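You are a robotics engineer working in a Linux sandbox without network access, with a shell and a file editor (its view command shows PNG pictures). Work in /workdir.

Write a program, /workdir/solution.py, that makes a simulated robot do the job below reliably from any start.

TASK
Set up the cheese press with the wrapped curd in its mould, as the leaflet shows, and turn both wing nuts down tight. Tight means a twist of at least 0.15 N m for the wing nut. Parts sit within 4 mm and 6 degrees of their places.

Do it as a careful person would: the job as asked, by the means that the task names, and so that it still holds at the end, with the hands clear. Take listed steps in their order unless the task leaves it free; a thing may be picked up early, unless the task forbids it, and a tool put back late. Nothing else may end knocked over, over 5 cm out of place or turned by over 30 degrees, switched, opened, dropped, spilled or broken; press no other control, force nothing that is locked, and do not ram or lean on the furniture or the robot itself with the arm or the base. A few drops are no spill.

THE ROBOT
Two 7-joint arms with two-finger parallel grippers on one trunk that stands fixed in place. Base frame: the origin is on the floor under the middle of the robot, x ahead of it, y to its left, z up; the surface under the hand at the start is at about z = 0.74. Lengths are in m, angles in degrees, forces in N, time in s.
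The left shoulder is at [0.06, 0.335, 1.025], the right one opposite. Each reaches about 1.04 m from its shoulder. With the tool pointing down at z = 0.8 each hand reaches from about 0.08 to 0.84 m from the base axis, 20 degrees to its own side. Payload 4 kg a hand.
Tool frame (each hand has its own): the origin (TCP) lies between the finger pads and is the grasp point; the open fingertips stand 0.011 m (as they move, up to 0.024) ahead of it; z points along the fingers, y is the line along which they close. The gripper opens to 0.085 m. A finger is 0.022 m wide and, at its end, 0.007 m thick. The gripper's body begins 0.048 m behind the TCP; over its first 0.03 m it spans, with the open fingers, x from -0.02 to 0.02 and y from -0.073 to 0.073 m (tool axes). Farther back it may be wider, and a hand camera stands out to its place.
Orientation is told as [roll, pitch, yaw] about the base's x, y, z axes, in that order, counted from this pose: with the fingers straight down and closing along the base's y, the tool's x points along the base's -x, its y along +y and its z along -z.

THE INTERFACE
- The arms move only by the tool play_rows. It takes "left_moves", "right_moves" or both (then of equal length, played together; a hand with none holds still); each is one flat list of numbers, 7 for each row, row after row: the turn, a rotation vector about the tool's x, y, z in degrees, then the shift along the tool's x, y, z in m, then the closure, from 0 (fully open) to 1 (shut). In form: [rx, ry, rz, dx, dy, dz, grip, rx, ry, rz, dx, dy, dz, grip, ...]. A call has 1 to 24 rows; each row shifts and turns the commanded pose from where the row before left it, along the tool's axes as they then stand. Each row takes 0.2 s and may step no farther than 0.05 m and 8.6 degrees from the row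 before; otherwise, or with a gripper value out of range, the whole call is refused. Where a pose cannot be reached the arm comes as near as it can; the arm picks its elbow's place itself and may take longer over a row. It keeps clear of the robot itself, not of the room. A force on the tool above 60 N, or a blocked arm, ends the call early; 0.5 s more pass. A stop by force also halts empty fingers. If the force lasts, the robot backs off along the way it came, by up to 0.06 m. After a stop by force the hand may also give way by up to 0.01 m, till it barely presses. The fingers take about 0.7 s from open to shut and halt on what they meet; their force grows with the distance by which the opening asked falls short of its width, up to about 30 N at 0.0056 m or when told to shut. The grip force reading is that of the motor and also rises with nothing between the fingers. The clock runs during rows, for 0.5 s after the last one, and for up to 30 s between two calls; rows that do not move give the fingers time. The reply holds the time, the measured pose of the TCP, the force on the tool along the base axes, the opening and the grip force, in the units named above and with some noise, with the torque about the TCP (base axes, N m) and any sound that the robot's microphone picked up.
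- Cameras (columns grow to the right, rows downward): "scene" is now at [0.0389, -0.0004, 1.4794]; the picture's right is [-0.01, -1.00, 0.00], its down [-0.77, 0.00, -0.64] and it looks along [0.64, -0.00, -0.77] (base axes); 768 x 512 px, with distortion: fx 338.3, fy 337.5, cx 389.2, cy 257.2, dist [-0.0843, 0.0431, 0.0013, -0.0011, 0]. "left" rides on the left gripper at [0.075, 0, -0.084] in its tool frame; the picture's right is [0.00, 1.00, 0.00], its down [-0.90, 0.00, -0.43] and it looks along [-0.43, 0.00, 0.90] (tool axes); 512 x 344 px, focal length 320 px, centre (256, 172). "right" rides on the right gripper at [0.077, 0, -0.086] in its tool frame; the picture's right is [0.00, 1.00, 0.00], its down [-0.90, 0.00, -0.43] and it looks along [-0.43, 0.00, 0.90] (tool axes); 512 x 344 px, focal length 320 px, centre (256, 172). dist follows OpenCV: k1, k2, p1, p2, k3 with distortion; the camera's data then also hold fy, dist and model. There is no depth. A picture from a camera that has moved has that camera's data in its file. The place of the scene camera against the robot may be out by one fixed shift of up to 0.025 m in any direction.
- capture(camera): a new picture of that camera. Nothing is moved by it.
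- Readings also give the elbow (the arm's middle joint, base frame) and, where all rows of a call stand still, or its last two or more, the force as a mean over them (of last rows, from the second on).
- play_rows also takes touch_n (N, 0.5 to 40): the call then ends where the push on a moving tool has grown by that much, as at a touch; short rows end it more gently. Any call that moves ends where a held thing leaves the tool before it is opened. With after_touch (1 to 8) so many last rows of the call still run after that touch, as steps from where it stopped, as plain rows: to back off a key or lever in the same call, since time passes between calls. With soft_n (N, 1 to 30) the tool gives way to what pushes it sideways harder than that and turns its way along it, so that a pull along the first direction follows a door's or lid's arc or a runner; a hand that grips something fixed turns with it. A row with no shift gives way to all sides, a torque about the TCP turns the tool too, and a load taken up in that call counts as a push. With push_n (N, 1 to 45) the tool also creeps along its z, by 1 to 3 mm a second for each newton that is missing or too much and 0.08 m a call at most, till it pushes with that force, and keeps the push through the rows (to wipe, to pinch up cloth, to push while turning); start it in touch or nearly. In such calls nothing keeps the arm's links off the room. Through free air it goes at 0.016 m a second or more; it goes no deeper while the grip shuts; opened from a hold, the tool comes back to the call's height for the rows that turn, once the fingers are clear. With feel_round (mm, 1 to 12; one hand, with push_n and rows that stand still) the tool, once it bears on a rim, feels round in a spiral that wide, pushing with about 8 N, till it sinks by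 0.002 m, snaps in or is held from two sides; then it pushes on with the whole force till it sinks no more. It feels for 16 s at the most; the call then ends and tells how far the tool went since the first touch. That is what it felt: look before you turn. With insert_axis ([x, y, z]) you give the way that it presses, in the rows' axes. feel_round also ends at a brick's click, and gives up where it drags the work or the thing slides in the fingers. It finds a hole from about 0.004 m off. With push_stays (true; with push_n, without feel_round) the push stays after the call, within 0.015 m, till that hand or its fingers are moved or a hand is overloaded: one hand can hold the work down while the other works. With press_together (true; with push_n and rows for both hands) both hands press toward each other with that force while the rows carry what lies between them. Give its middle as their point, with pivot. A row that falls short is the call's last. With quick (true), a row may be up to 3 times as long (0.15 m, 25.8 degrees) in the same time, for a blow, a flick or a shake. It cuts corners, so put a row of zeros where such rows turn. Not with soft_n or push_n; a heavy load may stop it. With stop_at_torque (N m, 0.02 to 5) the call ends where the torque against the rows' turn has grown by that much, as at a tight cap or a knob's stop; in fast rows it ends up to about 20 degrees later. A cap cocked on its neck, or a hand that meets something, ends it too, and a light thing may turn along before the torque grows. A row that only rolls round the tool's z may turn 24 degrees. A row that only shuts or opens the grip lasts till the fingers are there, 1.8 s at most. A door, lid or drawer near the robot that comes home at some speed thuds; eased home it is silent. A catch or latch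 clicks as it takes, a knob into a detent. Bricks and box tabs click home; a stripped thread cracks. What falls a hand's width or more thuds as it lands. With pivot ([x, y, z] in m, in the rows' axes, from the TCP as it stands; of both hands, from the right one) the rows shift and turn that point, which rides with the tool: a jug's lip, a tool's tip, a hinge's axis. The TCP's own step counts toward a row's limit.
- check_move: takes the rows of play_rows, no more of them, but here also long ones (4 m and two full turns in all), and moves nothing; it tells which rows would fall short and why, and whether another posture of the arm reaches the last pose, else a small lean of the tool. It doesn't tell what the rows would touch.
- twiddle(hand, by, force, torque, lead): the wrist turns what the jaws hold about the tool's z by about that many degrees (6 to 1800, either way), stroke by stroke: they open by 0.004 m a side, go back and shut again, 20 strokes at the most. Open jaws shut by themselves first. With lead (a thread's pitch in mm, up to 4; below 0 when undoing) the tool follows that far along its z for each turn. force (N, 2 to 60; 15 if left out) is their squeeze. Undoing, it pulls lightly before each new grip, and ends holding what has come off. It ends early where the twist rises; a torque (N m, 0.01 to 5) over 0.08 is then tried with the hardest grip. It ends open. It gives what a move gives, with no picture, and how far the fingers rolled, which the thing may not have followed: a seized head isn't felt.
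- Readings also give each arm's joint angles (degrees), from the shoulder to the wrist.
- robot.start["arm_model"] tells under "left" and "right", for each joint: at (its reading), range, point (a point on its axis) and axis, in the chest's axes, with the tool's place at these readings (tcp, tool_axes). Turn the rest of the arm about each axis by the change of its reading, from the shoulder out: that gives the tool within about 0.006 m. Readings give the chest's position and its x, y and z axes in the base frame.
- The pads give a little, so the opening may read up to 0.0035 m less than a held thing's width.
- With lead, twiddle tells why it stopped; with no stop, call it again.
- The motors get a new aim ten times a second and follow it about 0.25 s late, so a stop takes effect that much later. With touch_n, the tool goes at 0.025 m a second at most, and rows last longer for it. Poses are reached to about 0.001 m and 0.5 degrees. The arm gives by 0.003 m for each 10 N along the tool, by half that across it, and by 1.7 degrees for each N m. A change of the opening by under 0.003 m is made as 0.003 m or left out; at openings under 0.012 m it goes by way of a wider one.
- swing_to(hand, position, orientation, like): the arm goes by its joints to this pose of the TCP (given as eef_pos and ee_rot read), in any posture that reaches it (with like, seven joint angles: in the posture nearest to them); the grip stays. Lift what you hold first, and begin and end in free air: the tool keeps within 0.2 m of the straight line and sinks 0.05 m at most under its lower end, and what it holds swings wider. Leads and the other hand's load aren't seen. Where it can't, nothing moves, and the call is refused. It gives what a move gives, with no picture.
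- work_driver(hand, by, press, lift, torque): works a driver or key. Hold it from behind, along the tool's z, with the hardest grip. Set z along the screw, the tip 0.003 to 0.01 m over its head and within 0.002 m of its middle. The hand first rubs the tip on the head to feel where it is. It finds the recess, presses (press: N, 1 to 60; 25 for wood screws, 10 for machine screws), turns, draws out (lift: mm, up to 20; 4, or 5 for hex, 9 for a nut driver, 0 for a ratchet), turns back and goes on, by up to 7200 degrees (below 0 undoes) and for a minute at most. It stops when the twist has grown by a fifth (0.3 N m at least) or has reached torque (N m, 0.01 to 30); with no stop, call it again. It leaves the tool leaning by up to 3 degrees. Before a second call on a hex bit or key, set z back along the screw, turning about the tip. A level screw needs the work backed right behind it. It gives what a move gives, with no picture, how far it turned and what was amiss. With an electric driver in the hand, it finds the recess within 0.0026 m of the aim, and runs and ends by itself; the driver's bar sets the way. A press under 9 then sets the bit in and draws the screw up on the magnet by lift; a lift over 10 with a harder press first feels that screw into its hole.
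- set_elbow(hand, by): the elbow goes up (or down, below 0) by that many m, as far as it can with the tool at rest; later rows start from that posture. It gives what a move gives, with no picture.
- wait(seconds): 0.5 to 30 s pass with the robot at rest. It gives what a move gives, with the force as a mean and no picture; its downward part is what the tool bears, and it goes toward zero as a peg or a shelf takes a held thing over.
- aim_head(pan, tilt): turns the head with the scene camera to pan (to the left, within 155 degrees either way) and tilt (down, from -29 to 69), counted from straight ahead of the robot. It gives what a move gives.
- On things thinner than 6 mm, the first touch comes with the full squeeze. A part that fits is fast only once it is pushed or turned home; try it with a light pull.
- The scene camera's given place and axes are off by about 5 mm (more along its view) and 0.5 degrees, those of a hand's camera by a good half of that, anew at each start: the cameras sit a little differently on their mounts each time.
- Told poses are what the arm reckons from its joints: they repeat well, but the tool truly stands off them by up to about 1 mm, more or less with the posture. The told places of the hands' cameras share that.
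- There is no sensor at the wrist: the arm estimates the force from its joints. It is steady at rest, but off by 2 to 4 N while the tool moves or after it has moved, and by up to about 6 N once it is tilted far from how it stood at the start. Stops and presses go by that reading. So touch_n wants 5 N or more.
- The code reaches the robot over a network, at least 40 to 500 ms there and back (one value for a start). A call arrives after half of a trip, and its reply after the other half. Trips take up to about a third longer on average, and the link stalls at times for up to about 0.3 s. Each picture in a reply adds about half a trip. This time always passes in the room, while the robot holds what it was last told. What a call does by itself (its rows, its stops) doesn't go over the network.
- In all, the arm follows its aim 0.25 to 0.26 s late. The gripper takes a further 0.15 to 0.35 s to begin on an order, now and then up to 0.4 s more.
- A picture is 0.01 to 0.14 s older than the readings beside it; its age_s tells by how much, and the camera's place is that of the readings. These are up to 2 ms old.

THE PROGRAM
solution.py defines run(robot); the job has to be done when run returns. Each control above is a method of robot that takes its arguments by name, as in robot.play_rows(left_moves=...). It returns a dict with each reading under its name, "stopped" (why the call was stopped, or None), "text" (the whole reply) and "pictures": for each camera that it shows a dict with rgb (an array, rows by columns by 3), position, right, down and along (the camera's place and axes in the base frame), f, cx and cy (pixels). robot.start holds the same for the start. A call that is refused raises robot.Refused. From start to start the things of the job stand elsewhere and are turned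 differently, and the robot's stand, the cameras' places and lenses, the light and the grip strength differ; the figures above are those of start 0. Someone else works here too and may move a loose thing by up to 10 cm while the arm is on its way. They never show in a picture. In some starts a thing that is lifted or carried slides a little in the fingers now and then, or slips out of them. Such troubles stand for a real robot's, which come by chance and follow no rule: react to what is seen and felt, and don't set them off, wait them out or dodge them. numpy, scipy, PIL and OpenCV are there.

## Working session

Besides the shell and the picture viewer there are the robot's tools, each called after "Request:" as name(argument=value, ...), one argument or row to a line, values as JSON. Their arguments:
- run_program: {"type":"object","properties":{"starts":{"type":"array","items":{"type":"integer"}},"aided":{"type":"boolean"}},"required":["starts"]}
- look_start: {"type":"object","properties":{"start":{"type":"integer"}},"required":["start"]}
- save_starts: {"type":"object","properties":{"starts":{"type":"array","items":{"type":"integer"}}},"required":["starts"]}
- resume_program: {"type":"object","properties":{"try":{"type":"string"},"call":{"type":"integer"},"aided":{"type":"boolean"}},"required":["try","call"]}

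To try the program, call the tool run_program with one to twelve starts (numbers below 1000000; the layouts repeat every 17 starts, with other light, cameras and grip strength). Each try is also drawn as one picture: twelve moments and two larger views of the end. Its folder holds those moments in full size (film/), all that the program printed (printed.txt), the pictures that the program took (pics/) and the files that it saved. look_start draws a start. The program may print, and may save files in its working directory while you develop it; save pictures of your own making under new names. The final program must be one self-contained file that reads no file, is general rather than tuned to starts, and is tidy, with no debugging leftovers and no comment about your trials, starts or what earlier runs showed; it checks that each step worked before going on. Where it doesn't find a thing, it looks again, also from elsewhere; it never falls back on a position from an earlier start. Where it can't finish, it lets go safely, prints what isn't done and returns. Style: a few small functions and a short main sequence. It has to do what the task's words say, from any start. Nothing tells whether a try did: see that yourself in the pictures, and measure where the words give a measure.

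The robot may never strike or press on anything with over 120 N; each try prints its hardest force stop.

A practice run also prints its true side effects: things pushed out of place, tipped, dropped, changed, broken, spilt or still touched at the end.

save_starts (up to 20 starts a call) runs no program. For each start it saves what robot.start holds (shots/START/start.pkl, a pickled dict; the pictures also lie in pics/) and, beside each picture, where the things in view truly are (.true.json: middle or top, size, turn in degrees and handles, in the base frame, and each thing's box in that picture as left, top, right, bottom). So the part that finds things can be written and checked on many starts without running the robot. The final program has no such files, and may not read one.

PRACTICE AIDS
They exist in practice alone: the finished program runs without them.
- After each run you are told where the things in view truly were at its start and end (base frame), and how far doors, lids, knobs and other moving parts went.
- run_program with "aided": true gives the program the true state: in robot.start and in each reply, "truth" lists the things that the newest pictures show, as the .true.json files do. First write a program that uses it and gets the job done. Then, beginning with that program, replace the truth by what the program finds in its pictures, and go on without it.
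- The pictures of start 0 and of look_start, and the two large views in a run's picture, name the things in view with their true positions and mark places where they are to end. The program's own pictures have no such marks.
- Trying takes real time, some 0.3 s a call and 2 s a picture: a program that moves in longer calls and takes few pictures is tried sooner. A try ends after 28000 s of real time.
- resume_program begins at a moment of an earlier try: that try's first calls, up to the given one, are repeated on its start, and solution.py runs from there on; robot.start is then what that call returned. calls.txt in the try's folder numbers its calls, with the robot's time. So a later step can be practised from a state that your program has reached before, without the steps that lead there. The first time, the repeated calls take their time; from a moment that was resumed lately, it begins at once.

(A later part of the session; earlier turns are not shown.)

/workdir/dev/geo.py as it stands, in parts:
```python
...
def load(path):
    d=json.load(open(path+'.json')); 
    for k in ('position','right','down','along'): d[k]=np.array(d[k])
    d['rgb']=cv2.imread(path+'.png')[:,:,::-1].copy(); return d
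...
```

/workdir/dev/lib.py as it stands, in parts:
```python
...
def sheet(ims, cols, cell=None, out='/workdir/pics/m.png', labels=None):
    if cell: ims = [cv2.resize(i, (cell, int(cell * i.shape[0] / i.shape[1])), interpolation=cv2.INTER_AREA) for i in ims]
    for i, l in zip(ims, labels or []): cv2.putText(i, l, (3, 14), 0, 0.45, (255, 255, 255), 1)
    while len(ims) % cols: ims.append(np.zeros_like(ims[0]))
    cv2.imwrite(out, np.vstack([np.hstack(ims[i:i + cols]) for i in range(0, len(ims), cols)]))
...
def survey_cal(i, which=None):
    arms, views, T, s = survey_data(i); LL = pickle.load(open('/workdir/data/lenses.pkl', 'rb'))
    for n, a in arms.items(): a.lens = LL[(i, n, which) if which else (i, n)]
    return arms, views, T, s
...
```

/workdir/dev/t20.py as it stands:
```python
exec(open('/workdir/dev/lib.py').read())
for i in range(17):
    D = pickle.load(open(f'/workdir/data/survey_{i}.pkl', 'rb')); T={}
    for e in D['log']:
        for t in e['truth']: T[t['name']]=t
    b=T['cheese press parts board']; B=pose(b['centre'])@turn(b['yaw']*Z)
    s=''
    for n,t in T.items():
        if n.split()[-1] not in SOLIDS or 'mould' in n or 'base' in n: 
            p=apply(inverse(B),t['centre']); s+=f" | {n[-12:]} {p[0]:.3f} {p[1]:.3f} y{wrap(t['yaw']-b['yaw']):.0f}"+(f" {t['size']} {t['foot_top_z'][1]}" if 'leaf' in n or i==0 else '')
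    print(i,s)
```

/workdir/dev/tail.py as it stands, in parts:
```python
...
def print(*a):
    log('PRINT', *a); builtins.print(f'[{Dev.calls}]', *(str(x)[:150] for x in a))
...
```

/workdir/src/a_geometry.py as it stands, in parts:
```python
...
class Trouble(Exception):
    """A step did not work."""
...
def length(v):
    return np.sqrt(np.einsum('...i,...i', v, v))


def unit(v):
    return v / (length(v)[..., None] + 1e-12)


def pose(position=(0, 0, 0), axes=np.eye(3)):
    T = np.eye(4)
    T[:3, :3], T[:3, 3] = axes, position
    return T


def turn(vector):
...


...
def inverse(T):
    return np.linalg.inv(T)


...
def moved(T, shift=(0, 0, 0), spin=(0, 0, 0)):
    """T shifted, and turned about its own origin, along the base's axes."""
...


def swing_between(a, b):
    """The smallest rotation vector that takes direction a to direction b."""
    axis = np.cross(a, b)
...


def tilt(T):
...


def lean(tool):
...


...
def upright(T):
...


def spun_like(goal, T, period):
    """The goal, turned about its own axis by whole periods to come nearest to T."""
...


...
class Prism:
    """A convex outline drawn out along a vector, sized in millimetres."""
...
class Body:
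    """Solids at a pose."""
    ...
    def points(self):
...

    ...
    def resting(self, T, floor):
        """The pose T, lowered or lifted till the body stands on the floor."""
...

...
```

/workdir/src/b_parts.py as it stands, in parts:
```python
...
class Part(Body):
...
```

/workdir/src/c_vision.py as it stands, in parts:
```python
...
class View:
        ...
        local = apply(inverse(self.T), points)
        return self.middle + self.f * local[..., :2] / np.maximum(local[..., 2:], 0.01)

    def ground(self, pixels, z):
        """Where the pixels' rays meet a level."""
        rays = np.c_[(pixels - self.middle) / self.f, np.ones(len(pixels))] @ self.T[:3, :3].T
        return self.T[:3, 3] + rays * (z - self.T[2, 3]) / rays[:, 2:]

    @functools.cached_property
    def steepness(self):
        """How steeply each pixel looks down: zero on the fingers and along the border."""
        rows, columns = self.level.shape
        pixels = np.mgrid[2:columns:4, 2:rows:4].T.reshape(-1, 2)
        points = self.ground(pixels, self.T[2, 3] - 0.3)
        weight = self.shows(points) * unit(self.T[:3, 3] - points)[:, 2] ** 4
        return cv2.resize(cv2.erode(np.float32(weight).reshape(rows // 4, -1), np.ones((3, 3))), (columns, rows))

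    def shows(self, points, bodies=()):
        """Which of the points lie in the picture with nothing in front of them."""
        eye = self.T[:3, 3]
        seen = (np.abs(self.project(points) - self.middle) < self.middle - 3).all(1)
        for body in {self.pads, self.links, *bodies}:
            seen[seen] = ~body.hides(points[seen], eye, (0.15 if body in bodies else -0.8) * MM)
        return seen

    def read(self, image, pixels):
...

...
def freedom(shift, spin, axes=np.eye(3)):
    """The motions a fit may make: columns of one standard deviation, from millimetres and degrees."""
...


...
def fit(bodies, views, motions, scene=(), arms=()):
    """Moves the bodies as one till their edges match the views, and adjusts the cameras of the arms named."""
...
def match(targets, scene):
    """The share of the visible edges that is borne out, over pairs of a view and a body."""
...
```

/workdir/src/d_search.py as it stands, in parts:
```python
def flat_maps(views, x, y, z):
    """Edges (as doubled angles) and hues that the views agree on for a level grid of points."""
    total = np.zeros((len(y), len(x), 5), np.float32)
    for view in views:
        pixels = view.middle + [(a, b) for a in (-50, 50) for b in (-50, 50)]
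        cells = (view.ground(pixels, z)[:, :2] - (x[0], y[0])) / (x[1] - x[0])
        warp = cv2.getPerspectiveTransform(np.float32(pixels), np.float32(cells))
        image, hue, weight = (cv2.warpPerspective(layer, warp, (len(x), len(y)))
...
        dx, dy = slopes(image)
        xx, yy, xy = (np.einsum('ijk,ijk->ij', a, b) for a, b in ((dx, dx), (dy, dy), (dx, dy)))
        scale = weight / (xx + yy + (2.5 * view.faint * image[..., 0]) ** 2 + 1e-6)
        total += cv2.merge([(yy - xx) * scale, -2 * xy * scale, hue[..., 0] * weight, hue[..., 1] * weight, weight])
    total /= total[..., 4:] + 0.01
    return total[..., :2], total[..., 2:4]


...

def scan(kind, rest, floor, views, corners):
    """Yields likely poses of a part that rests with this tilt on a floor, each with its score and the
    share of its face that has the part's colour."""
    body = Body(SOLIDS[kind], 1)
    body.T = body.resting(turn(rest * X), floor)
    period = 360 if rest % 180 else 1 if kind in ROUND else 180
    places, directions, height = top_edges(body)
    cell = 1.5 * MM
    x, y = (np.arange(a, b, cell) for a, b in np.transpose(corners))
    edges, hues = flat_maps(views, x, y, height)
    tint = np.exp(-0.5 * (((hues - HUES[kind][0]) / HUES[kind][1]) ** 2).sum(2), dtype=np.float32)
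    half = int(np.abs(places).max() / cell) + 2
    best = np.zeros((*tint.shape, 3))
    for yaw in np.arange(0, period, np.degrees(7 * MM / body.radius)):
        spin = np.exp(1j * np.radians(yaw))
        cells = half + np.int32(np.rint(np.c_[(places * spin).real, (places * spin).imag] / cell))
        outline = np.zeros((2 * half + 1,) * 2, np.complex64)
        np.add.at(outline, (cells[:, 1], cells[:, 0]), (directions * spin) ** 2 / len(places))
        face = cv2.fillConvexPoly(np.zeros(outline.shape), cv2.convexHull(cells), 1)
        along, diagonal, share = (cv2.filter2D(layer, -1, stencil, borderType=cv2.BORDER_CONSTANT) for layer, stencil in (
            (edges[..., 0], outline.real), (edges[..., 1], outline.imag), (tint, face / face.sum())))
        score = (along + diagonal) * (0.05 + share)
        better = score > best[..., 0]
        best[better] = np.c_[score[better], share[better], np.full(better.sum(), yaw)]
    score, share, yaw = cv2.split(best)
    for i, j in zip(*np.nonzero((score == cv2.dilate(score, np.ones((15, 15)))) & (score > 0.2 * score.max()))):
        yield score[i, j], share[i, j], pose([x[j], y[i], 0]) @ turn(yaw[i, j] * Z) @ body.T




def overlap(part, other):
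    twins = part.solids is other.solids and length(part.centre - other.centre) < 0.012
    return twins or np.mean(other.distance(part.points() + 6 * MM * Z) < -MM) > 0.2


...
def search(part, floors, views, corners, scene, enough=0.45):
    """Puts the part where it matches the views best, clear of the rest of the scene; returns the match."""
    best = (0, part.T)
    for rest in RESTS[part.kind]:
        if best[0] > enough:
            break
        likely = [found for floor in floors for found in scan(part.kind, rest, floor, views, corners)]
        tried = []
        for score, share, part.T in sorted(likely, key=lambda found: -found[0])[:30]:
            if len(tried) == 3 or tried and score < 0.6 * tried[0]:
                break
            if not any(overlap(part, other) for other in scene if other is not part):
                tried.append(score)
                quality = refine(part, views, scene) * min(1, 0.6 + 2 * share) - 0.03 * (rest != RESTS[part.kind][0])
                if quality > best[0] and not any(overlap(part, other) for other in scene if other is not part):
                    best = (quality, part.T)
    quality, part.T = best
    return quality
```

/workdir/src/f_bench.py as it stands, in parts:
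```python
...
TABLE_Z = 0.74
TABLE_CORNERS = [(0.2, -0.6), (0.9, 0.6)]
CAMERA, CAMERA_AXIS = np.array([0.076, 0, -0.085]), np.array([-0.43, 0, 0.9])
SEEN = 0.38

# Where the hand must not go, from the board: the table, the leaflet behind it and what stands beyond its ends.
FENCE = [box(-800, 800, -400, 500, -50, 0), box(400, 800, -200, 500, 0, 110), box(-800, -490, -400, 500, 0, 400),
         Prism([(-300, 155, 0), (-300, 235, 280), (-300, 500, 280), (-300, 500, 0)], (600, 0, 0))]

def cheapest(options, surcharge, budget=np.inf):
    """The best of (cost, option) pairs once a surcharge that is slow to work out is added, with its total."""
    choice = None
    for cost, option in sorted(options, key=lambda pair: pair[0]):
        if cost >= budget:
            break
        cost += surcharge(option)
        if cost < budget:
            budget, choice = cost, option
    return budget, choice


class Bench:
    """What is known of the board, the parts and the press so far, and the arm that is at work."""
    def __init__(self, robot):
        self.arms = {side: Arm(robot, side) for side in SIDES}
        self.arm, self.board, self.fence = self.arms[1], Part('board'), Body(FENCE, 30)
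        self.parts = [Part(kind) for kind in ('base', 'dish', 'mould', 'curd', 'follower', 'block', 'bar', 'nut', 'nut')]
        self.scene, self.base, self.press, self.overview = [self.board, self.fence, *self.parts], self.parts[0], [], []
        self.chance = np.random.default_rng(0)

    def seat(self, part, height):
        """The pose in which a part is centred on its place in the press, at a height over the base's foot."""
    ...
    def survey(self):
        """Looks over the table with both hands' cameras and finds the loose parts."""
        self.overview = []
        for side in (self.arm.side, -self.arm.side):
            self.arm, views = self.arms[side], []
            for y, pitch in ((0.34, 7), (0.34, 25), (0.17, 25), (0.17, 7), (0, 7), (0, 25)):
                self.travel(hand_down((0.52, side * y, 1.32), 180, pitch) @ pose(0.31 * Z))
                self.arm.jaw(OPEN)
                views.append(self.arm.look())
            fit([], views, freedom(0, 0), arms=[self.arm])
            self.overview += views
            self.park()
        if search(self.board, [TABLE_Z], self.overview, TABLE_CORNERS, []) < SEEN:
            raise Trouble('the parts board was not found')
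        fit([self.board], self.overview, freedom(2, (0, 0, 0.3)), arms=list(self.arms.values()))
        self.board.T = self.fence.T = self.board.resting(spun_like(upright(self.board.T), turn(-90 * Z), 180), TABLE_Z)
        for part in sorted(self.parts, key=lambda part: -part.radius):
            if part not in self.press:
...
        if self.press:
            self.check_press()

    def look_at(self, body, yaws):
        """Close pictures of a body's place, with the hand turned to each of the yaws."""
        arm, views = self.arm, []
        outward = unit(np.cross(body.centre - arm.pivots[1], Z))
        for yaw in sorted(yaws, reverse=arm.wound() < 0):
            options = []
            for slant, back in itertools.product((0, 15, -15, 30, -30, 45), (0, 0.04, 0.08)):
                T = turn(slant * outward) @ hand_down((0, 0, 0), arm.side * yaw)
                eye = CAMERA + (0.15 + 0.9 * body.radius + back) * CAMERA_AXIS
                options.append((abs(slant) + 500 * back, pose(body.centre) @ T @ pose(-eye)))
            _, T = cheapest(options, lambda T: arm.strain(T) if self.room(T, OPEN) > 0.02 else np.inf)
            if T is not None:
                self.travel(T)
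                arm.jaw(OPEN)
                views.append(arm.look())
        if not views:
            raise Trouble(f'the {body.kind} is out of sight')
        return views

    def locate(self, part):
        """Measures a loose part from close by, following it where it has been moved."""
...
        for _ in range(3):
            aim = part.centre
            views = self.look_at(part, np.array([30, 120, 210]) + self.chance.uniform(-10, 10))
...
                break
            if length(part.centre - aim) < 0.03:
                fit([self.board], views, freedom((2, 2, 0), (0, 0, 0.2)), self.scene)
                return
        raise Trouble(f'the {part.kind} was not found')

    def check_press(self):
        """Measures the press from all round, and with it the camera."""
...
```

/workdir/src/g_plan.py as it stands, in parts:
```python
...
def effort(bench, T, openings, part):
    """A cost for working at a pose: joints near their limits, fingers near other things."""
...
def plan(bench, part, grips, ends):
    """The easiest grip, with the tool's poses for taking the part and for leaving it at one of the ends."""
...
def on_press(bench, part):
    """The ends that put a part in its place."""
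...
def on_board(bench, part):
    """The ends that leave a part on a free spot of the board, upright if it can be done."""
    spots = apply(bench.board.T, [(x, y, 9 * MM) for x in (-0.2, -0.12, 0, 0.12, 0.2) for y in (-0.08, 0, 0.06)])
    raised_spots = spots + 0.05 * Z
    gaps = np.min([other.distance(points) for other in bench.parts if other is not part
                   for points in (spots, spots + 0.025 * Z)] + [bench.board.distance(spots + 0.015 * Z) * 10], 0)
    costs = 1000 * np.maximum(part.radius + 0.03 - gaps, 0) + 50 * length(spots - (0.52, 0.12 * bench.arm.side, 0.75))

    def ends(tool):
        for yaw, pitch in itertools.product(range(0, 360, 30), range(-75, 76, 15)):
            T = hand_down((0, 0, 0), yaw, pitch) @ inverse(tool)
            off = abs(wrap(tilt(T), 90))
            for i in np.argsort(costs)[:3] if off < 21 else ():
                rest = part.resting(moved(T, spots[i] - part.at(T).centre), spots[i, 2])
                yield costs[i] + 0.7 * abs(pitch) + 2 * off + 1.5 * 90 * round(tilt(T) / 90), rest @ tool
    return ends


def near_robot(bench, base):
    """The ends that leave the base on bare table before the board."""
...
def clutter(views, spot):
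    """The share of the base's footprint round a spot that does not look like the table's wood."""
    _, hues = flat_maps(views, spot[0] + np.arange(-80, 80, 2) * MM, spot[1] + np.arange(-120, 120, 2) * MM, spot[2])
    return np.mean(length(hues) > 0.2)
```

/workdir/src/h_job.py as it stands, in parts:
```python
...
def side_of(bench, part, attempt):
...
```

View /workdir/pics/m.png

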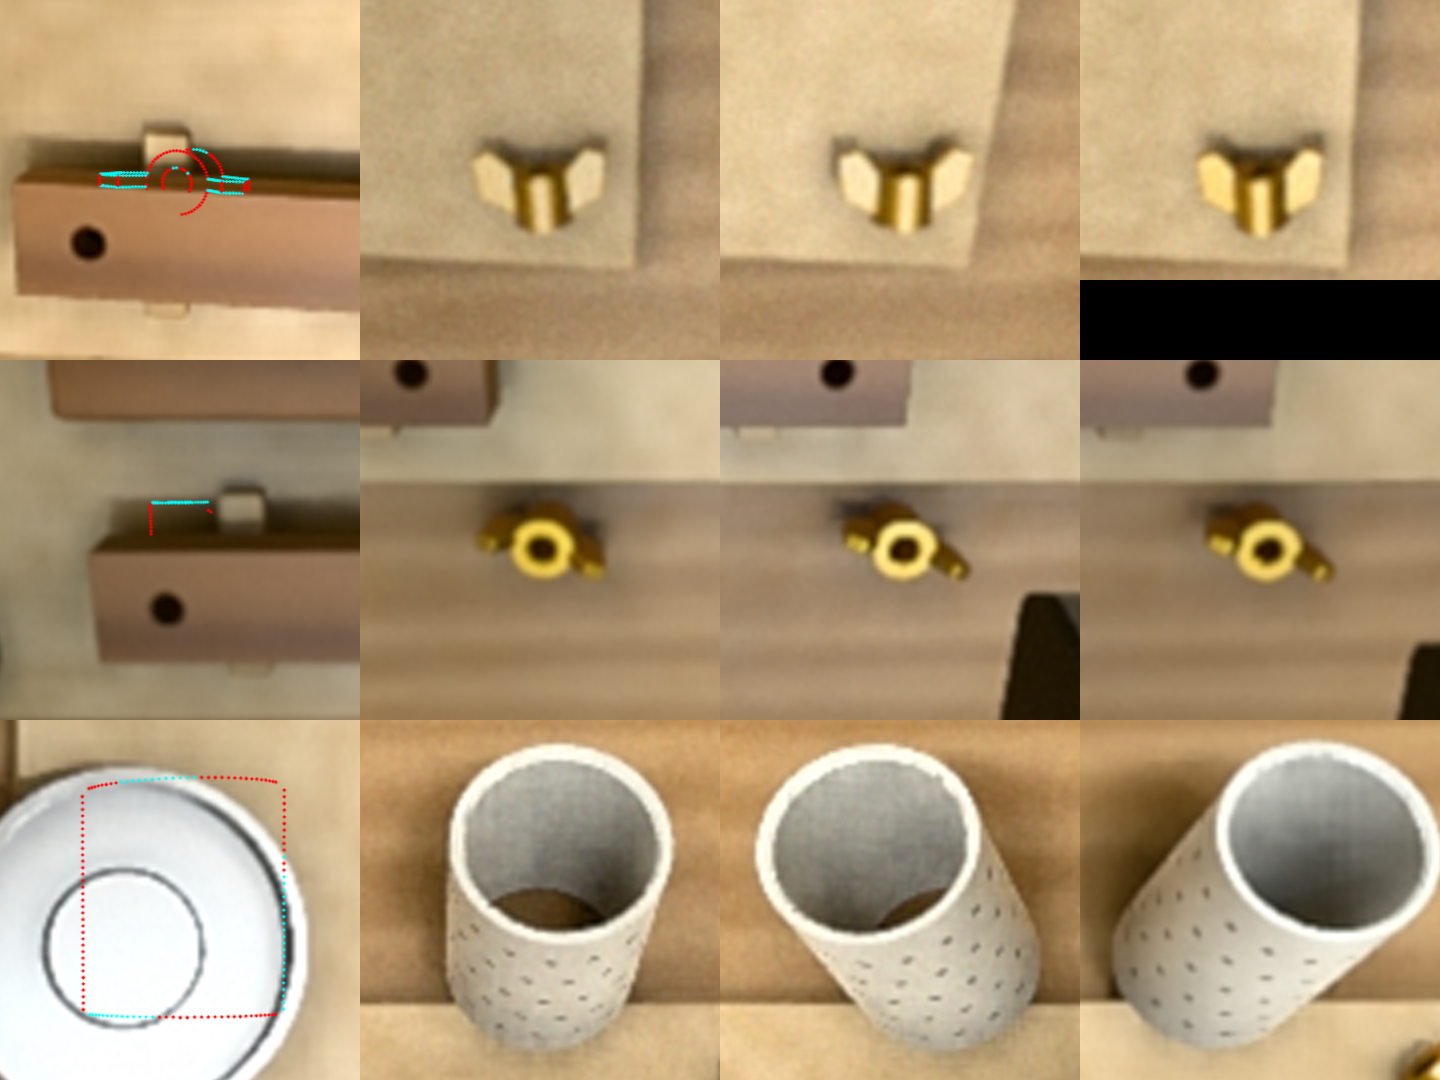

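```bash
cd /workdir; sed -i "s/wrap(t\['yaw'\]-b/wrap(t.get('yaw',0)-b/; s/if 'leaf' in n or i==0/if i==0/" dev/t20.py; python dev/t20.py | cut -c1-420
```

```text
Traceback (most recent call last):
  File "/workdir/dev/t20.py", line 10, in <module>
    p=apply(inverse(B),t['centre']); s+=f" | {n[-12:]} {p[0]:.3f} {p[1]:.3f} y{wrap(t.get('yaw',0)-b['yaw']):.0f}"+(f" {t['size']} {t['foot_top_z'][1]}" if i==0 else '')
                                                                                                                        ~^^^^^^^^
KeyError: 'size'
```

```bash
cd /workdir; sed -i "s/{t\['size'\]} {t\['foot_top_z'\]\[1\]}/{t.get('size')} {t.get('foot_top_z')}/" dev/t20.py; python dev/t20.py | cut -c1-520
```

```text
0  | e press base -0.000 0.029 y0 [0.21, 0.13, 0.164] [0.749, 0.913] | cheese mould 0.175 0.050 y0 [0.059, 0.059, 0.066] [0.749, 0.815] | teal t-shirt 0.568 -0.025 y87 None None | ress leaflet 0.120 0.284 y1 [0.42, 0.193, 0.265] [0.74, 1.005]
1  | e press base -0.000 0.030 y0 | cheese mould 0.183 0.043 y151 | teal t-shirt 0.591 -0.016 y89 | ress leaflet 0.137 0.270 y-7
2  | e press base -0.007 0.090 y-171 | cheese mould 0.183 0.112 y-125 | teal t-shirt 0.535 0.026 y93 | ress leaflet 0.033 0.292 y1
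3  | e press base 0.000 0.030 y0 | cheese mould 0.178 0.098 y-80 | teal t-shirt 0.543 0.008 y90 | ress leaflet -0.001 0.303 y3
4  | e press base 0.001 0.030 y0 | cheese mould 0.190 0.060 y-77 | teal t-shirt 0.542 -0.018 y88 | ress leaflet -0.008 0.278 y-4
5  | e press base -0.001 0.030 y0 | cheese mould 0.211 0.093 y-108 | teal t-shirt 0.565 0.014 y91 | ress leaflet 0.047 0.295 y-8
6  | e press base -0.001 0.030 y0 | cheese mould 0.215 0.129 y-76 | teal t-shirt 0.566 0.010 y90 | ress leaflet 0.023 0.299 y-3
7  | e press base 0.029 0.064 y-94 | cheese mould -0.093 0.062 y-168 | teal t-shirt 0.548 0.052 y94 | ress leaflet 0.042 0.311 y0
8  | e press base -0.045 0.058 y169 | cheese mould 0.187 0.125 y14 | teal t-shirt 0.552 -0.028 y86 | ress leaflet -0.040 0.317 y-3
9  | e press base 0.000 0.030 y0 | cheese mould 0.162 0.048 y-86 | teal t-shirt 0.549 0.003 y90 | ress leaflet 0.065 0.313 y-9
10  | e press base -0.016 0.027 y179 | cheese mould 0.184 0.144 y-109 | teal t-shirt 0.545 0.012 y91 | ress leaflet -0.051 0.307 y6
11  | e press base 0.000 0.030 y0 | cheese mould 0.180 0.143 y133 | teal t-shirt 0.549 0.003 y90 | ress leaflet 0.033 0.301 y2
12  | e press base -0.082 0.072 y-171 | cheese mould 0.157 0.087 y-5 | teal t-shirt 0.563 0.008 y91 | ress leaflet -0.040 0.304 y1
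13  | e press base -0.001 0.030 y0 | cheese mould 0.165 0.076 y121 | teal t-shirt 0.553 -0.000 y91 | ress leaflet 0.059 0.265 y-1
14  | e press base -0.009 0.060 y-78 | cheese mould 0.148 0.073 y176 | teal t-shirt 0.549 0.003 y90 | ress leaflet 0.043 0.317 y-6
15  | e press base 0.018 0.061 y10 | cheese mould 0.206 0.119 y-177 | teal t-shirt 0.555 0.006 y91 | ress leaflet -0.033 0.283 y5
16  | e press base 0.000 0.030 y0 | cheese mould 0.214 0.150 y170 | teal t-shirt 0.549 0.003 y90 | ress leaflet -0.102 0.308 y-2
```

```bash
cd /workdir; rm -f data/poses_*; python - <<'E'
d=open('src/d_search.py').read()
d=d.replace('''def flat_maps(views, x, y, z):
    """Edges (as doubled angles) and hues that the views agree on for a level grid of points."""
    total = np.zeros((len(y), len(x), 5), np.float32)
''','''def flat_maps(views, corners, z, others=()):
    """Edges (as doubled angles) and hues that the views agree on over a level grid, where nothing hides it."""
    x, y = (np.arange(a, b, CELL) for a, b in np.transpose(corners))
    total = np.zeros((len(y), len(x), 5), np.float32)
    coarse = np.stack(np.meshgrid(x[2::4], y[2::4], z - 6 * MM), -1)[:, :, 0]
''')
d=d.replace("/ (x[1] - x[0])","/ CELL")
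d=d.replace('''        image, hue, weight = (cv2.warpPerspective(layer, warp, (len(x), len(y)))
                              for layer in (view.image, view.hue, view.steepness))
''','''        image, hue = (cv2.warpPerspective(layer, warp, (len(x), len(y))) for layer in (view.image, view.hue))
        seen = np.float32(view.shows(coarse.reshape(-1, 3), others)).reshape(coarse.shape[:2])
        weight = cv2.erode(seen, np.ones((3, 3))) * unit(view.T[:3, 3] - coarse)[..., 2] ** 4
        weight = cv2.resize(np.float32(weight), (len(x), len(y)))
''')
d=d.replace("def scan(kind, rest, floor, views, corners):","def scan(kind, rest, floor, views, corners, others):")
d=d.replace('''    cell = 1.5 * MM
    x, y = (np.arange(a, b, cell) for a, b in np.transpose(corners))
    edges, hues = flat_maps(views, x, y, height)
''','''    edges, hues = flat_maps(views, corners, height, others)
''').replace("/ cell)","/ CELL)").replace("pose([x[j], y[i], 0])","pose([*(corners[0] + CELL * np.array([j, i])), 0])")
d=d.replace("    best = (0, part.T)\n","    best, others = (0, part.T), [body for body in scene if body is not part]\n")
d=d.replace("floor, views, corners)]","floor, views, corners, others)]").replace("for other in scene if other is not part)","for other in others)")
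d="# ---------------------------------------------------------------- finding\n\nCELL = 1.5 * MM\n\n\n"+d
open('src/d_search.py','w').write(d)
c=open('src/c_vision.py').read()
i=c.index("    @functools.cached_property"); j=c.index("    def shows(")
c=c[:i]+c[j:]
open('src/c_vision.py','w').write(c)
f=open('src/f_bench.py').read()
i=f.index("# Where the hand must not go"); j=f.index("def cheapest")
f=f[:i]+'''# Where the hand must not go, from the board, and how far that may lie back: the table, the leaflet behind the
# board, and what stands beyond its ends.
FENCES = [(box(-800, 800, -400, 500, -50, 0), 0 * Z),
          (Prism([(-350, 145, 0), (-350, 225, 280), (-350, 500, 280), (-350, 500, 0)], (700, 0, 0)), 0.05 * Y),
          (box(400, 800, -200, 500, 0, 110), 0.12 * X), (box(-800, -490, -400, 500, 0, 400), -0.03 * X)]


'''+f[j:]
f=f.replace("self.arm, self.board, self.fence = self.arms[1], Part('board'), Body(FENCE, 30)","self.arm, self.board = self.arms[1], Part('board')\n        self.fences = {Body([solid], 30): give for solid, give in FENCES}")
f=f.replace("[self.board, self.fence, *self.parts]","[self.board, *self.fences, *self.parts]")
i=f.index("        if search(self.board"); j=f.index("    def look_at")
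f=f[:i]+'''        self.find_all()
        if self.press:
            self.check_press()

    def find_all(self):
        board = self.board
        if search(board, [TABLE_Z], self.overview, TABLE_CORNERS, []) < 0.3:
            raise Trouble('the parts board was not found')
        fit([board], self.overview, freedom(2, (0, 0, 0.3)), arms=list(self.arms.values()))
        board.T = board.resting(spun_like(upright(board.T), turn(-90 * Z), 180), TABLE_Z)
        for fence, give in self.fences.items():
            fence.T = board.T @ pose(give)
        loose = sorted((part for part in self.parts if part not in self.press), key=lambda part: -part.radius)
        for part in loose:
            part.T = np.eye(4)
        for part in loose:
            search(part, TABLE_Z + MM * np.array([4, 19]), self.overview, TABLE_CORNERS, self.scene)
        for fence, give in self.fences.items():
            for share in np.linspace(0, 1, 11):
                fence.T = board.T @ pose(share * give)
                if min(fence.gap(part) for part in self.parts) > 0.005:
                    break

'''+f[j:]
f=f.replace("TABLE_CORNERS = [(0.2, -0.6), (0.9, 0.6)]","TABLE_CORNERS = np.array([(0.2, -0.6), (0.9, 0.6)])")
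open('src/f_bench.py','w').write(f)
g=open('src/g_plan.py').read()
g=g.replace("flat_maps(views, spot[0] + np.arange(-80, 80, 2) * MM, spot[1] + np.arange(-120, 120, 2) * MM, spot[2])","flat_maps(views, spot[:2] + np.outer(SIDES, (0.08, 0.12)), spot[2])")
g=g.replace("    raised_spots = spots + 0.05 * Z\n","")
open('src/g_plan.py','w').write(g)
E
cat > dev/t17.py <<'E'
exec(open('/workdir/dev/lib.py').read())
def fakebench(i):
    arms, views, T, start = survey_cal(i,'pad')
    robot = types.SimpleNamespace(start=start, Refused=KeyError)
    bench = Bench(robot); bench.overview = views
    for a in bench.arms.values(): a.lens=arms[a.name].lens
    for v in views: v.arm=bench.arms[1 if v.arm.name=='left' else -1]
    f=f'/workdir/data/poses_{i}.pkl'
    if os.path.exists(f):
        for b,P in zip(bench.scene, pickle.load(open(f,'rb'))): b.T=P
    else:
        t0=time.time(); out=[]
        bench.find_all()
        for p in bench.parts:
            tt=min([t for t in T if t['kind']==p.kind], key=lambda t: length(p.centre-t['centre']))
            out.append(f"{p.kind[:3]} {match([(v,p) for v in views],bench.scene):.2f} {1000*length((p.centre-tt['centre'])[:2]):.0f}/{tilt(p.T)-tt['tilt']:.0f}")
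        print(i,' | '.join(out), 'nuts apart %.3f'%length(bench.parts[-1].centre-bench.parts[-2].centre), round(time.time()-t0), flush=True)
        pickle.dump([b.T for b in bench.scene], open(f,'wb'))
    return bench, T
if __name__=='__main__':
  for i in map(int, sys.argv[1:]): fakebench(i)
E
export OMP_NUM_THREADS=1 OPENBLAS_NUM_THREADS=1; (python dev/t17.py 2 16 0 > /tmp/a.txt 2>&1 & python dev/t17.py 3 8 14 > /tmp/b.txt 2>&1; wait); cat /tmp/a.txt /tmp/b.txt
```

```text
2 bas 0.74 1/0 | dis 0.74 1/0 | mou 0.80 0/0 | cur 0.47 0/0 | fol 0.65 1/-3 | blo 0.90 1/0 | bar 0.88 1/0 | nut 0.54 1/4 | nut 0.39 116/-79 nuts apart 0.118 83
16 bas 0.71 1/0 | dis 0.74 0/0 | mou 0.81 2/0 | cur 0.53 2/0 | fol 0.74 1/0 | blo 0.87 1/0 | bar 0.81 1/4 | nut 0.61 2/-2 | nut 0.63 1/3 nuts apart 0.163 65
0 bas 0.81 1/0 | dis 0.73 0/0 | mou 0.80 0/0 | cur 0.56 1/0 | fol 0.70 1/0 | blo 0.89 1/0 | bar 0.84 0/0 | nut 0.63 0/-6 | nut 0.62 0/-3 nuts apart 0.184 65
3 bas 0.79 1/0 | dis 0.74 1/0 | mou 0.85 0/0 | cur 0.54 1/0 | fol 0.63 1/-3 | blo 0.90 1/0 | bar 0.85 1/0 | nut 0.64 1/-6 | nut 0.50 2/19 nuts apart 0.201 85
8 bas 0.79 0/0 | dis 0.76 1/0 | mou 0.83 0/0 | cur 0.56 1/0 | fol 0.69 1/0 | blo 0.89 1/0 | bar 0.87 0/0 | nut 0.63 1/2 | nut 0.50 0/-11 nuts apart 0.324 74
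14 bas 0.64 1/0 | dis 0.65 2/0 | mou 0.78 1/0 | cur 0.57 1/0 | fol 0.42 5/-17 | blo 0.76 1/-0 | bar 0.69 3/5 | nut 0.67 1/2 | nut 0.58 1/-2 nuts apart 0.299 76
```

```bash
cd /workdir; cat > dev/t18.py <<'E'
exec(open('/workdir/dev/t17.py').read().split("if __name__")[0])
ims=[]
for i,k in ((2,-1),(3,-1),(8,-1)):
    bench,T = fakebench(i); p=bench.parts[k]; tt=[t for t in T if t['kind']==p.kind]
    t=max(tt,key=lambda t: length(bench.parts[-2].centre-t['centre'])); others=[b for b in bench.scene if b is not p]
    for rest in RESTS[p.kind][:3]:
        C=sorted([c for z in (.744,.759) for c in scan(p.kind, rest, z, bench.overview, TABLE_CORNERS, others)], key=lambda c:-c[0])[:9]
        print(i,p.kind,rest,' '.join(f"{c[0]:.2f}/{c[1]:.2f}@({c[2][0,3]:.2f},{c[2][1,3]:.2f}){'*' if length((p.at(c[2]).centre-t['centre'])[:2])<.015 else ''}" for c in C))
    e,h=flat_maps(bench.overview,np.array([(.35,-.4),(.8,.2)]),.755,others)
    tint = np.exp(-0.5 * (((h - HUES['nut'][0]) / HUES['nut'][1]) ** 2).sum(2))
    ims+=[cv2.cvtColor(np.uint8(np.clip(x,0,1)*255),cv2.COLOR_GRAY2BGR) for x in (length(e)*1.3,tint,h[...,0]*1.5+.5,h[...,1]*.5+.2)]
sheet(ims,4,cell=420)
E
python dev/t18.py
```

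```text
2 nut 90 0.18/0.40@(0.42,-0.05) 0.10/0.38@(0.44,-0.04) 0.09/0.22@(0.49,-0.28)* 0.08/0.28@(0.69,-0.21) 0.06/0.19@(0.51,-0.27)* 0.06/0.12@(0.57,0.33) 0.05/0.16@(0.56,0.09) 0.05/0.11@(0.57,0.33) 0.04/0.23@(0.74,-0.17)
2 nut 0 0.39/0.43@(0.55,0.03) 0.35/0.44@(0.55,0.06) 0.35/0.42@(0.55,0.07) 0.33/0.40@(0.54,-0.04) 0.24/0.36@(0.68,0.11) 0.24/0.30@(0.77,0.03) 0.24/0.49@(0.76,-0.10) 0.23/0.30@(0.76,0.06) 0.23/0.27@(0.77,-0.04)
2 nut 135 0.15/0.41@(0.43,-0.05) 0.12/0.40@(0.44,-0.04) 0.09/0.18@(0.54,-0.09) 0.08/0.25@(0.71,-0.20) 0.08/0.26@(0.49,-0.28)* 0.07/0.27@(0.50,-0.28)* 0.07/0.29@(0.70,-0.20) 0.06/0.14@(0.57,0.33) 0.06/0.11@(0.54,0.10)
3 nut 90 0.13/0.30@(0.68,-0.18) 0.10/0.39@(0.46,-0.11)* 0.09/0.34@(0.48,-0.11)* 0.06/0.28@(0.47,-0.09)* 0.06/0.12@(0.58,-0.27) 0.05/0.19@(0.73,-0.14) 0.05/0.13@(0.53,0.34) 0.05/0.14@(0.53,0.34) 0.05/0.14@(0.54,0.09)
3 nut 0 0.50/0.54@(0.53,-0.00) 0.34/0.44@(0.66,0.11) 0.34/0.42@(0.64,0.11) 0.27/0.39@(0.53,0.08) 0.26/0.30@(0.70,0.07) 0.25/0.40@(0.73,-0.17) 0.23/0.38@(0.73,-0.15) 0.22/0.34@(0.73,-0.14) 0.21/0.32@(0.73,-0.17)
3 nut 135 0.20/0.43@(0.46,-0.10)* 0.16/0.40@(0.45,-0.10)* 0.12/0.34@(0.68,-0.18) 0.11/0.36@(0.68,-0.18) 0.11/0.25@(0.53,0.10) 0.08/0.15@(0.57,-0.26) 0.08/0.30@(0.47,-0.10) 0.07/0.35@(0.45,-0.10)* 0.07/0.16@(0.53,0.34)
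8 nut 90 0.12/0.49@(0.48,-0.07)* 0.08/0.48@(0.46,-0.08)* 0.07/0.33@(0.45,-0.07)* 0.07/0.37@(0.46,-0.10)* 0.07/0.24@(0.74,-0.27) 0.07/0.37@(0.49,-0.10) 0.06/0.27@(0.75,-0.17) 0.05/0.27@(0.72,-0.18) 0.05/0.37@(0.47,-0.08)*
8 nut 0 0.44/0.55@(0.53,0.03) 0.36/0.45@(0.53,-0.01) 0.33/0.48@(0.65,0.17) 0.24/0.64@(0.46,-0.08)* 0.22/0.44@(0.73,0.11) 0.22/0.27@(0.65,0.33) 0.22/0.36@(0.73,0.11) 0.21/0.32@(0.72,0.08) 0.20/0.37@(0.73,0.09)
8 nut 135 0.23/0.55@(0.47,-0.08)* 0.21/0.64@(0.74,-0.27) 0.14/0.49@(0.48,-0.07)* 0.10/0.20@(0.53,-0.09) 0.08/0.25@(0.72,-0.17) 0.07/0.28@(0.72,-0.17) 0.06/0.13@(0.52,0.10) 0.06/0.16@(0.51,-0.22) 0.06/0.31@(0.74,-0.18)
```

View /workdir/pics/m.png

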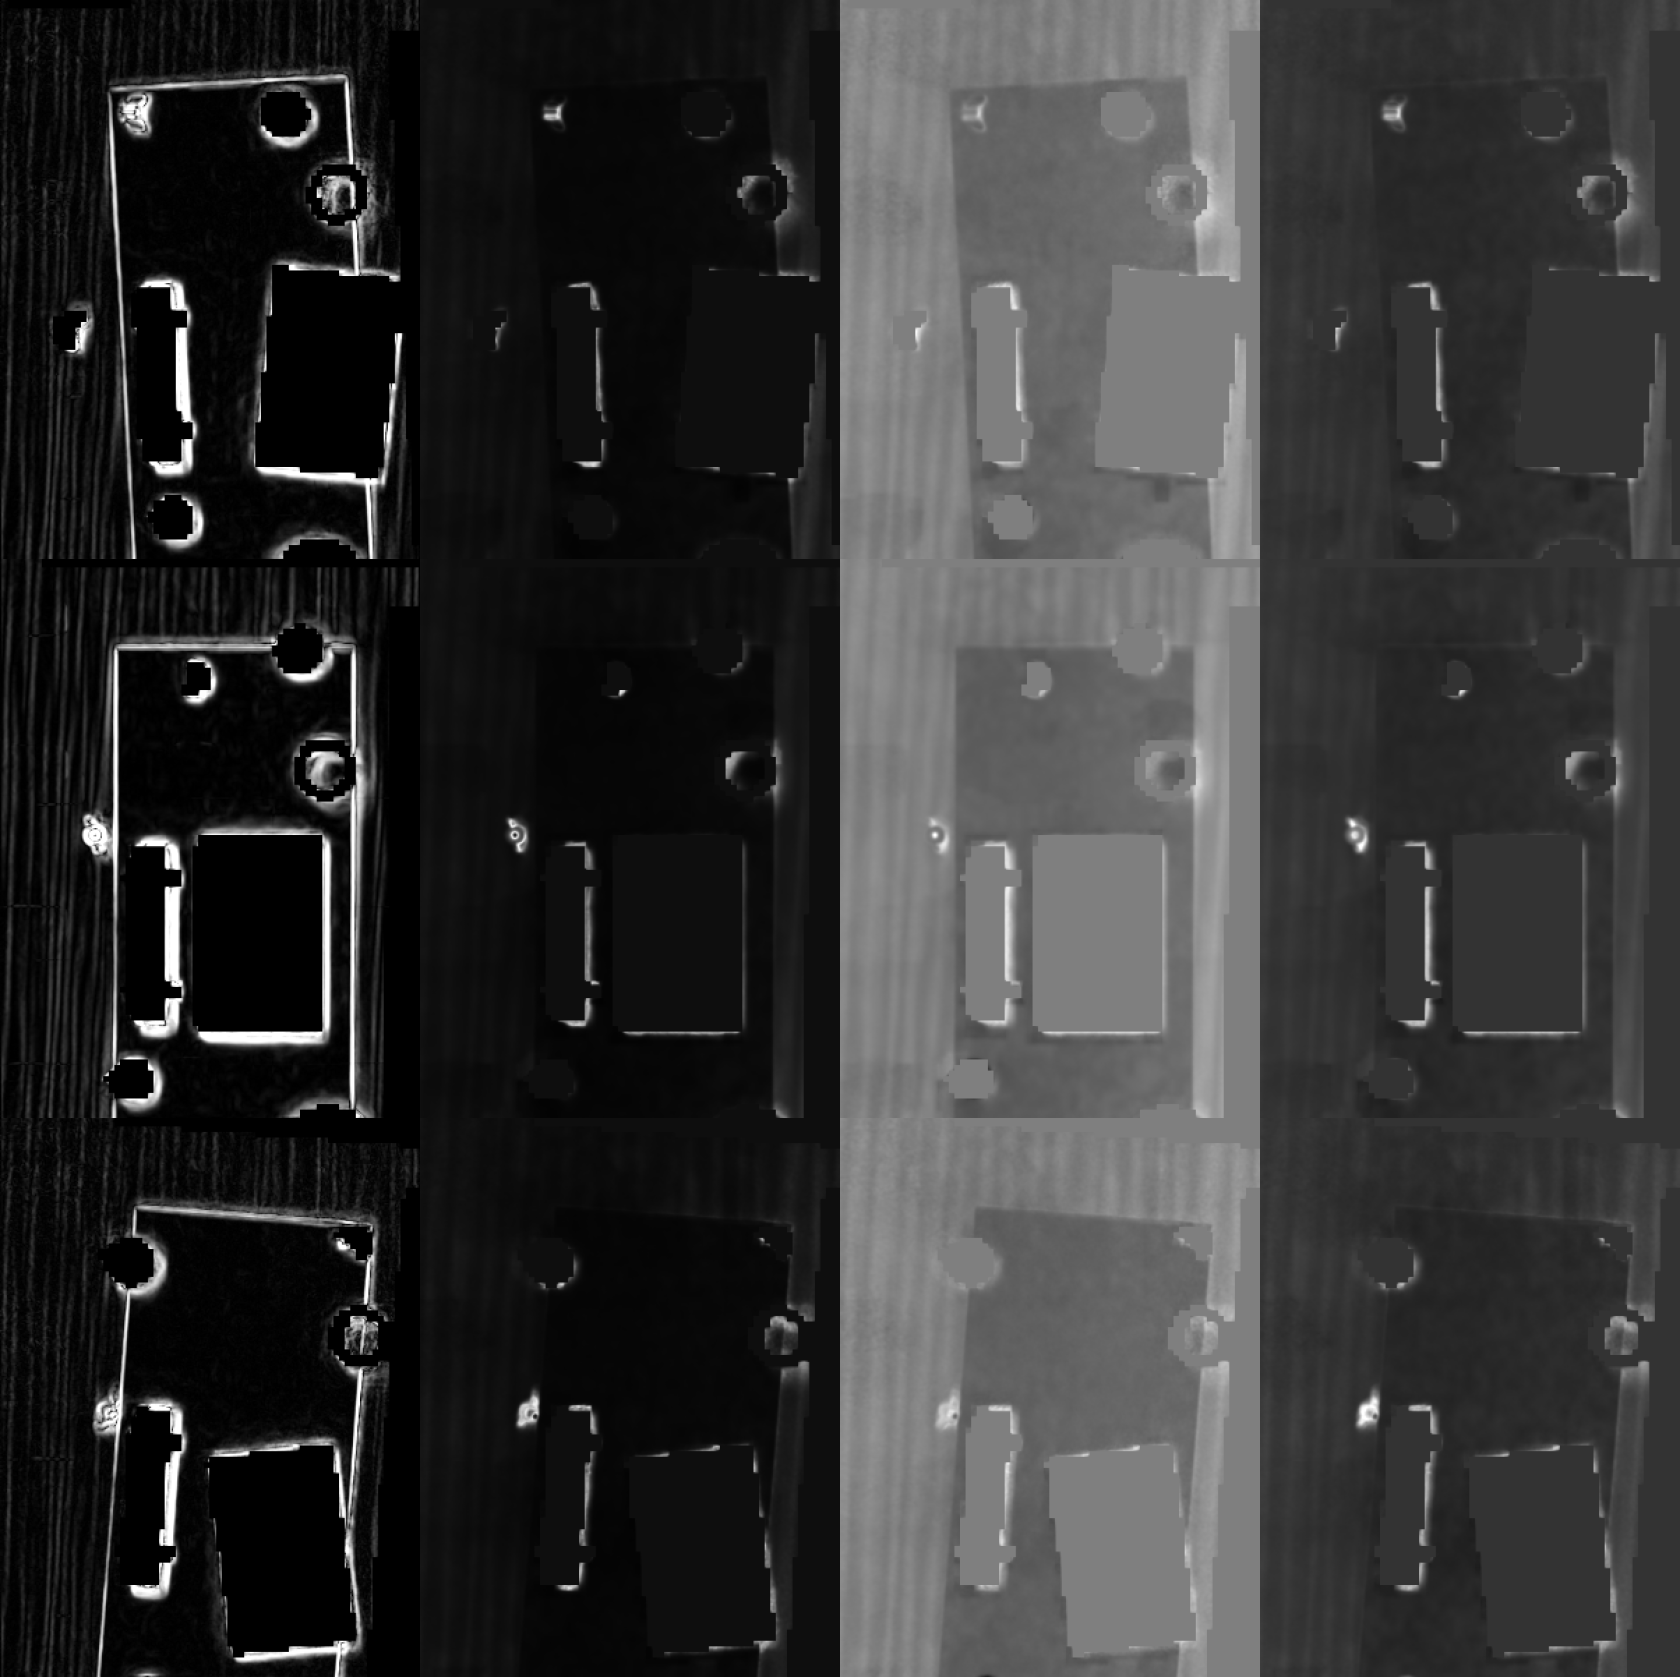

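```bash
cd /workdir; rm -f data/poses_{2,14}.pkl; python - <<'E'
d=open('src/d_search.py').read()
d=d.replace("other.centre) < 0.012","other.centre) < 0.025")
d=d.replace('''        if best[0] > enough:
            break
        likely = [found for floor in floors for found in scan(part.kind, rest, floor, views, corners, others)]
''','''        likely = [found for floor in floors if best[0] < enough
                  for found in scan(part.kind, rest, floor, views, corners, others)]
''').replace("if len(tried) == 3 or tried and score < 0.6 * tried[0]:","if best[0] > enough or len(tried) == 5 or tried and score < 0.4 * tried[0]:")
open('src/d_search.py','w').write(d)
f=open('src/f_bench.py').read()
f=f.replace('''            if search(part, set(floors), views, [aim[:2] - 0.14, aim[:2] + 0.14], self.scene, 0.75) < SEEN:
                break
''','''            if not any(search(part, floors, views, [aim[:2] - reach, aim[:2] + reach], self.scene, 0.75) > SEEN
                       for reach in (part.radius + 0.02, part.radius + 0.12)):
                break
''').replace("floors = TABLE_Z + MM * np.array([0, 9, 19, 28, *HEIGHTS.get(part.kind, ())[:2]])","floors = {TABLE_Z + MM * z for z in (0, 9, 19, 28, *HEIGHTS.get(part.kind, ())[:2])}")
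open('src/f_bench.py','w').write(f)
E
export OMP_NUM_THREADS=1 OPENBLAS_NUM_THREADS=1; (python dev/t17.py 2 1 4 5 6 7 9 > /tmp/a.txt 2>&1 & python dev/t17.py 14 10 11 12 13 15 > /tmp/b.txt 2>&1; wait); cat /tmp/a.txt /tmp/b.txt
```

```text
2 bas 0.74 1/0 | dis 0.74 1/0 | mou 0.80 0/0 | cur 0.47 0/0 | fol 0.65 1/-3 | blo 0.90 1/0 | bar 0.88 1/0 | nut 0.54 1/4 | nut 0.55 1/1 nuts apart 0.245 58
1 bas 0.77 0/0 | dis 0.72 1/0 | mou 0.84 1/0 | cur 0.59 1/0 | fol 0.56 1/0 | blo 0.87 1/0 | bar 0.83 0/0 | nut 0.64 1/1 | nut 0.65 0/-2 nuts apart 0.098 56
4 bas 0.81 1/0 | dis 0.72 0/0 | mou 0.88 0/0 | cur 0.62 1/0 | fol 0.75 0/0 | blo 0.92 0/0 | bar 0.85 1/4 | nut 0.73 0/4 | nut 0.67 1/-1 nuts apart 0.351 51
5 bas 0.74 0/0 | dis 0.70 1/0 | mou 0.74 0/0 | cur 0.44 0/0 | fol 0.63 1/0 | blo 0.86 1/0 | bar 0.79 0/0 | nut 0.52 0/2 | nut 0.48 1/2 nuts apart 0.093 63
6 bas 0.79 1/0 | dis 0.75 1/0 | mou 0.81 1/0 | cur 0.59 1/0 | fol 0.72 1/0 | blo 0.92 1/0 | bar 0.89 1/0 | nut 0.66 1/-1 | nut 0.69 0/-1 nuts apart 0.136 56
7 bas 0.76 1/-0 | dis 0.71 1/0 | mou 0.81 0/0 | cur 0.56 1/0 | fol 0.63 1/0 | blo 0.85 1/-0 | bar 0.86 1/0 | nut 0.66 1/-1 | nut 0.59 1/-5 nuts apart 0.175 55
9 bas 0.81 1/0 | dis 0.74 0/0 | mou 0.79 1/0 | cur 0.62 1/0 | fol 0.72 1/0 | blo 0.91 1/-0 | bar 0.89 1/0 | nut 0.71 1/-1 | nut 0.63 0/1 nuts apart 0.218 52
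14 bas 0.64 1/0 | dis 0.65 2/0 | mou 0.78 1/0 | cur 0.57 1/0 | fol 0.51 2/-4 | blo 0.76 1/-0 | bar 0.69 3/5 | nut 0.67 1/2 | nut 0.58 1/-2 nuts apart 0.299 59
10 bas 0.76 1/0 | dis 0.71 1/0 | mou 0.78 1/-0 | cur 0.44 2/0 | fol 0.63 1/0 | blo 0.90 1/0 | bar 0.85 1/0 | nut 0.61 2/-1 | nut 0.56 1/2 nuts apart 0.209 64
11 bas 0.76 1/0 | dis 0.76 1/0 | mou 0.82 0/0 | cur 0.64 0/0 | fol 0.69 1/0 | blo 0.86 1/0 | bar 0.81 1/4 | nut 0.65 1/1 | nut 0.67 0/-0 nuts apart 0.110 52
12 bas 0.80 1/0 | dis 0.74 1/0 | mou 0.82 0/0 | cur 0.61 0/0 | fol 0.70 1/-0 | blo 0.89 1/0 | bar 0.89 0/0 | nut 0.64 2/-7 | nut 0.62 2/-3 nuts apart 0.175 55
13 bas 0.78 1/0 | dis 0.76 1/1 | mou 0.88 0/0 | cur 0.60 1/0 | fol 0.72 1/0 | blo 0.90 0/0 | bar 0.85 1/0 | nut 0.64 0/0 | nut 0.62 1/-2 nuts apart 0.121 56
15 bas 0.78 0/0 | dis 0.78 1/0 | mou 0.81 1/0 | cur 0.55 0/0 | fol 0.69 0/-0 | blo 0.89 1/0 | bar 0.80 0/0 | nut 0.62 0/6 | nut 0.57 1/1 nuts apart 0.119 58
```

```bash
cd /workdir; cat > dev/t21.py <<'E'
exec(open('/workdir/dev/t17.py').read().split("if __name__")[0])
def d(b,p,way,t0):
    if not way: return f'{p.kind}: NONE {time.time()-t0:.0f}s'
    g,s,e=way
    return f"{p.kind[:3]}{b.arm.name[0].upper()} g{GRIPS[p.kind].index(g)} l{lean(s):.0f}/{lean(e):.0f} e{effort(b,s,(g.wide,g.width),p):.0f}/{effort(b,e,(g.loose,g.width),p):.0f} {time.time()-t0:.0f}s"
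for i in map(int, sys.argv[1:]):
    b,T=fakebench(i); out=[]
    b.arm=b.arms[side_of(b,b.base,0)]; t0=time.time()
    way=plan(b,b.base,GRIPS['base'],near_robot(b,b.base)); out.append(d(b,b.base,way,t0))
    b.base.T=upright(way[2]@inverse(way[1])@b.base.T); b.press=[b.base]; out.append(f'at {b.base.T[0,3]:.2f},{b.base.T[1,3]:.2f}')
    for part, offset in zip(b.parts[-2:], (ROD_X, -ROD_X)): part.offset = offset
    for p in b.parts[1:]:
        b.arm=b.arms[side_of(b,p,0)]
        for k in range(3):
            t0=time.time(); way=plan(b,p,GRIPS[p.kind][:1],on_press(b,p))
            if way: out.append(d(b,p,way,t0)); break
            way=plan(b,p,GRIPS[p.kind],on_board(b,p)); out.append('*'+d(b,p,way,t0))
            if not way: break
            p.T=way[2]@inverse(way[1])@p.T; out[-1]+=f' t{tilt(p.T):.0f}'
            p.T=p.resting(moved(upright(p.T),spin=90*round(tilt(p.T)/90)*unit(swing_between(Z,p.T[:3,2]))),.749)
        p.T=b.seat(p,HEIGHTS[p.kind][0]*MM); b.press.append(p)
    print(i,' | '.join(out),flush=True)
E
export OMP_NUM_THREADS=1 OPENBLAS_NUM_THREADS=1; sleep 500; timeout 70 python dev/t21.py 0
```

```text
0 basR g0 l0/0 e0/2 0s | at 0.34,0.03 | disL g0 l0/0 e2/4 2s | mouR g0 l0/0 e3/2 1s | curR g0 l0/0 e2/15 2s | folL g0 l0/0 e1/2 1s | bloL g0 l0/0 e0/1 1s | barR g0 l0/0 e1/23 0s | *nutR g1 l10/75 e29/4 14s t0 | nutR g0 l0/0 e2/36 2s | *nutR g1 l12/75 e13/1 8s t0 | nutR g0 l0/0 e0/35 2s
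```

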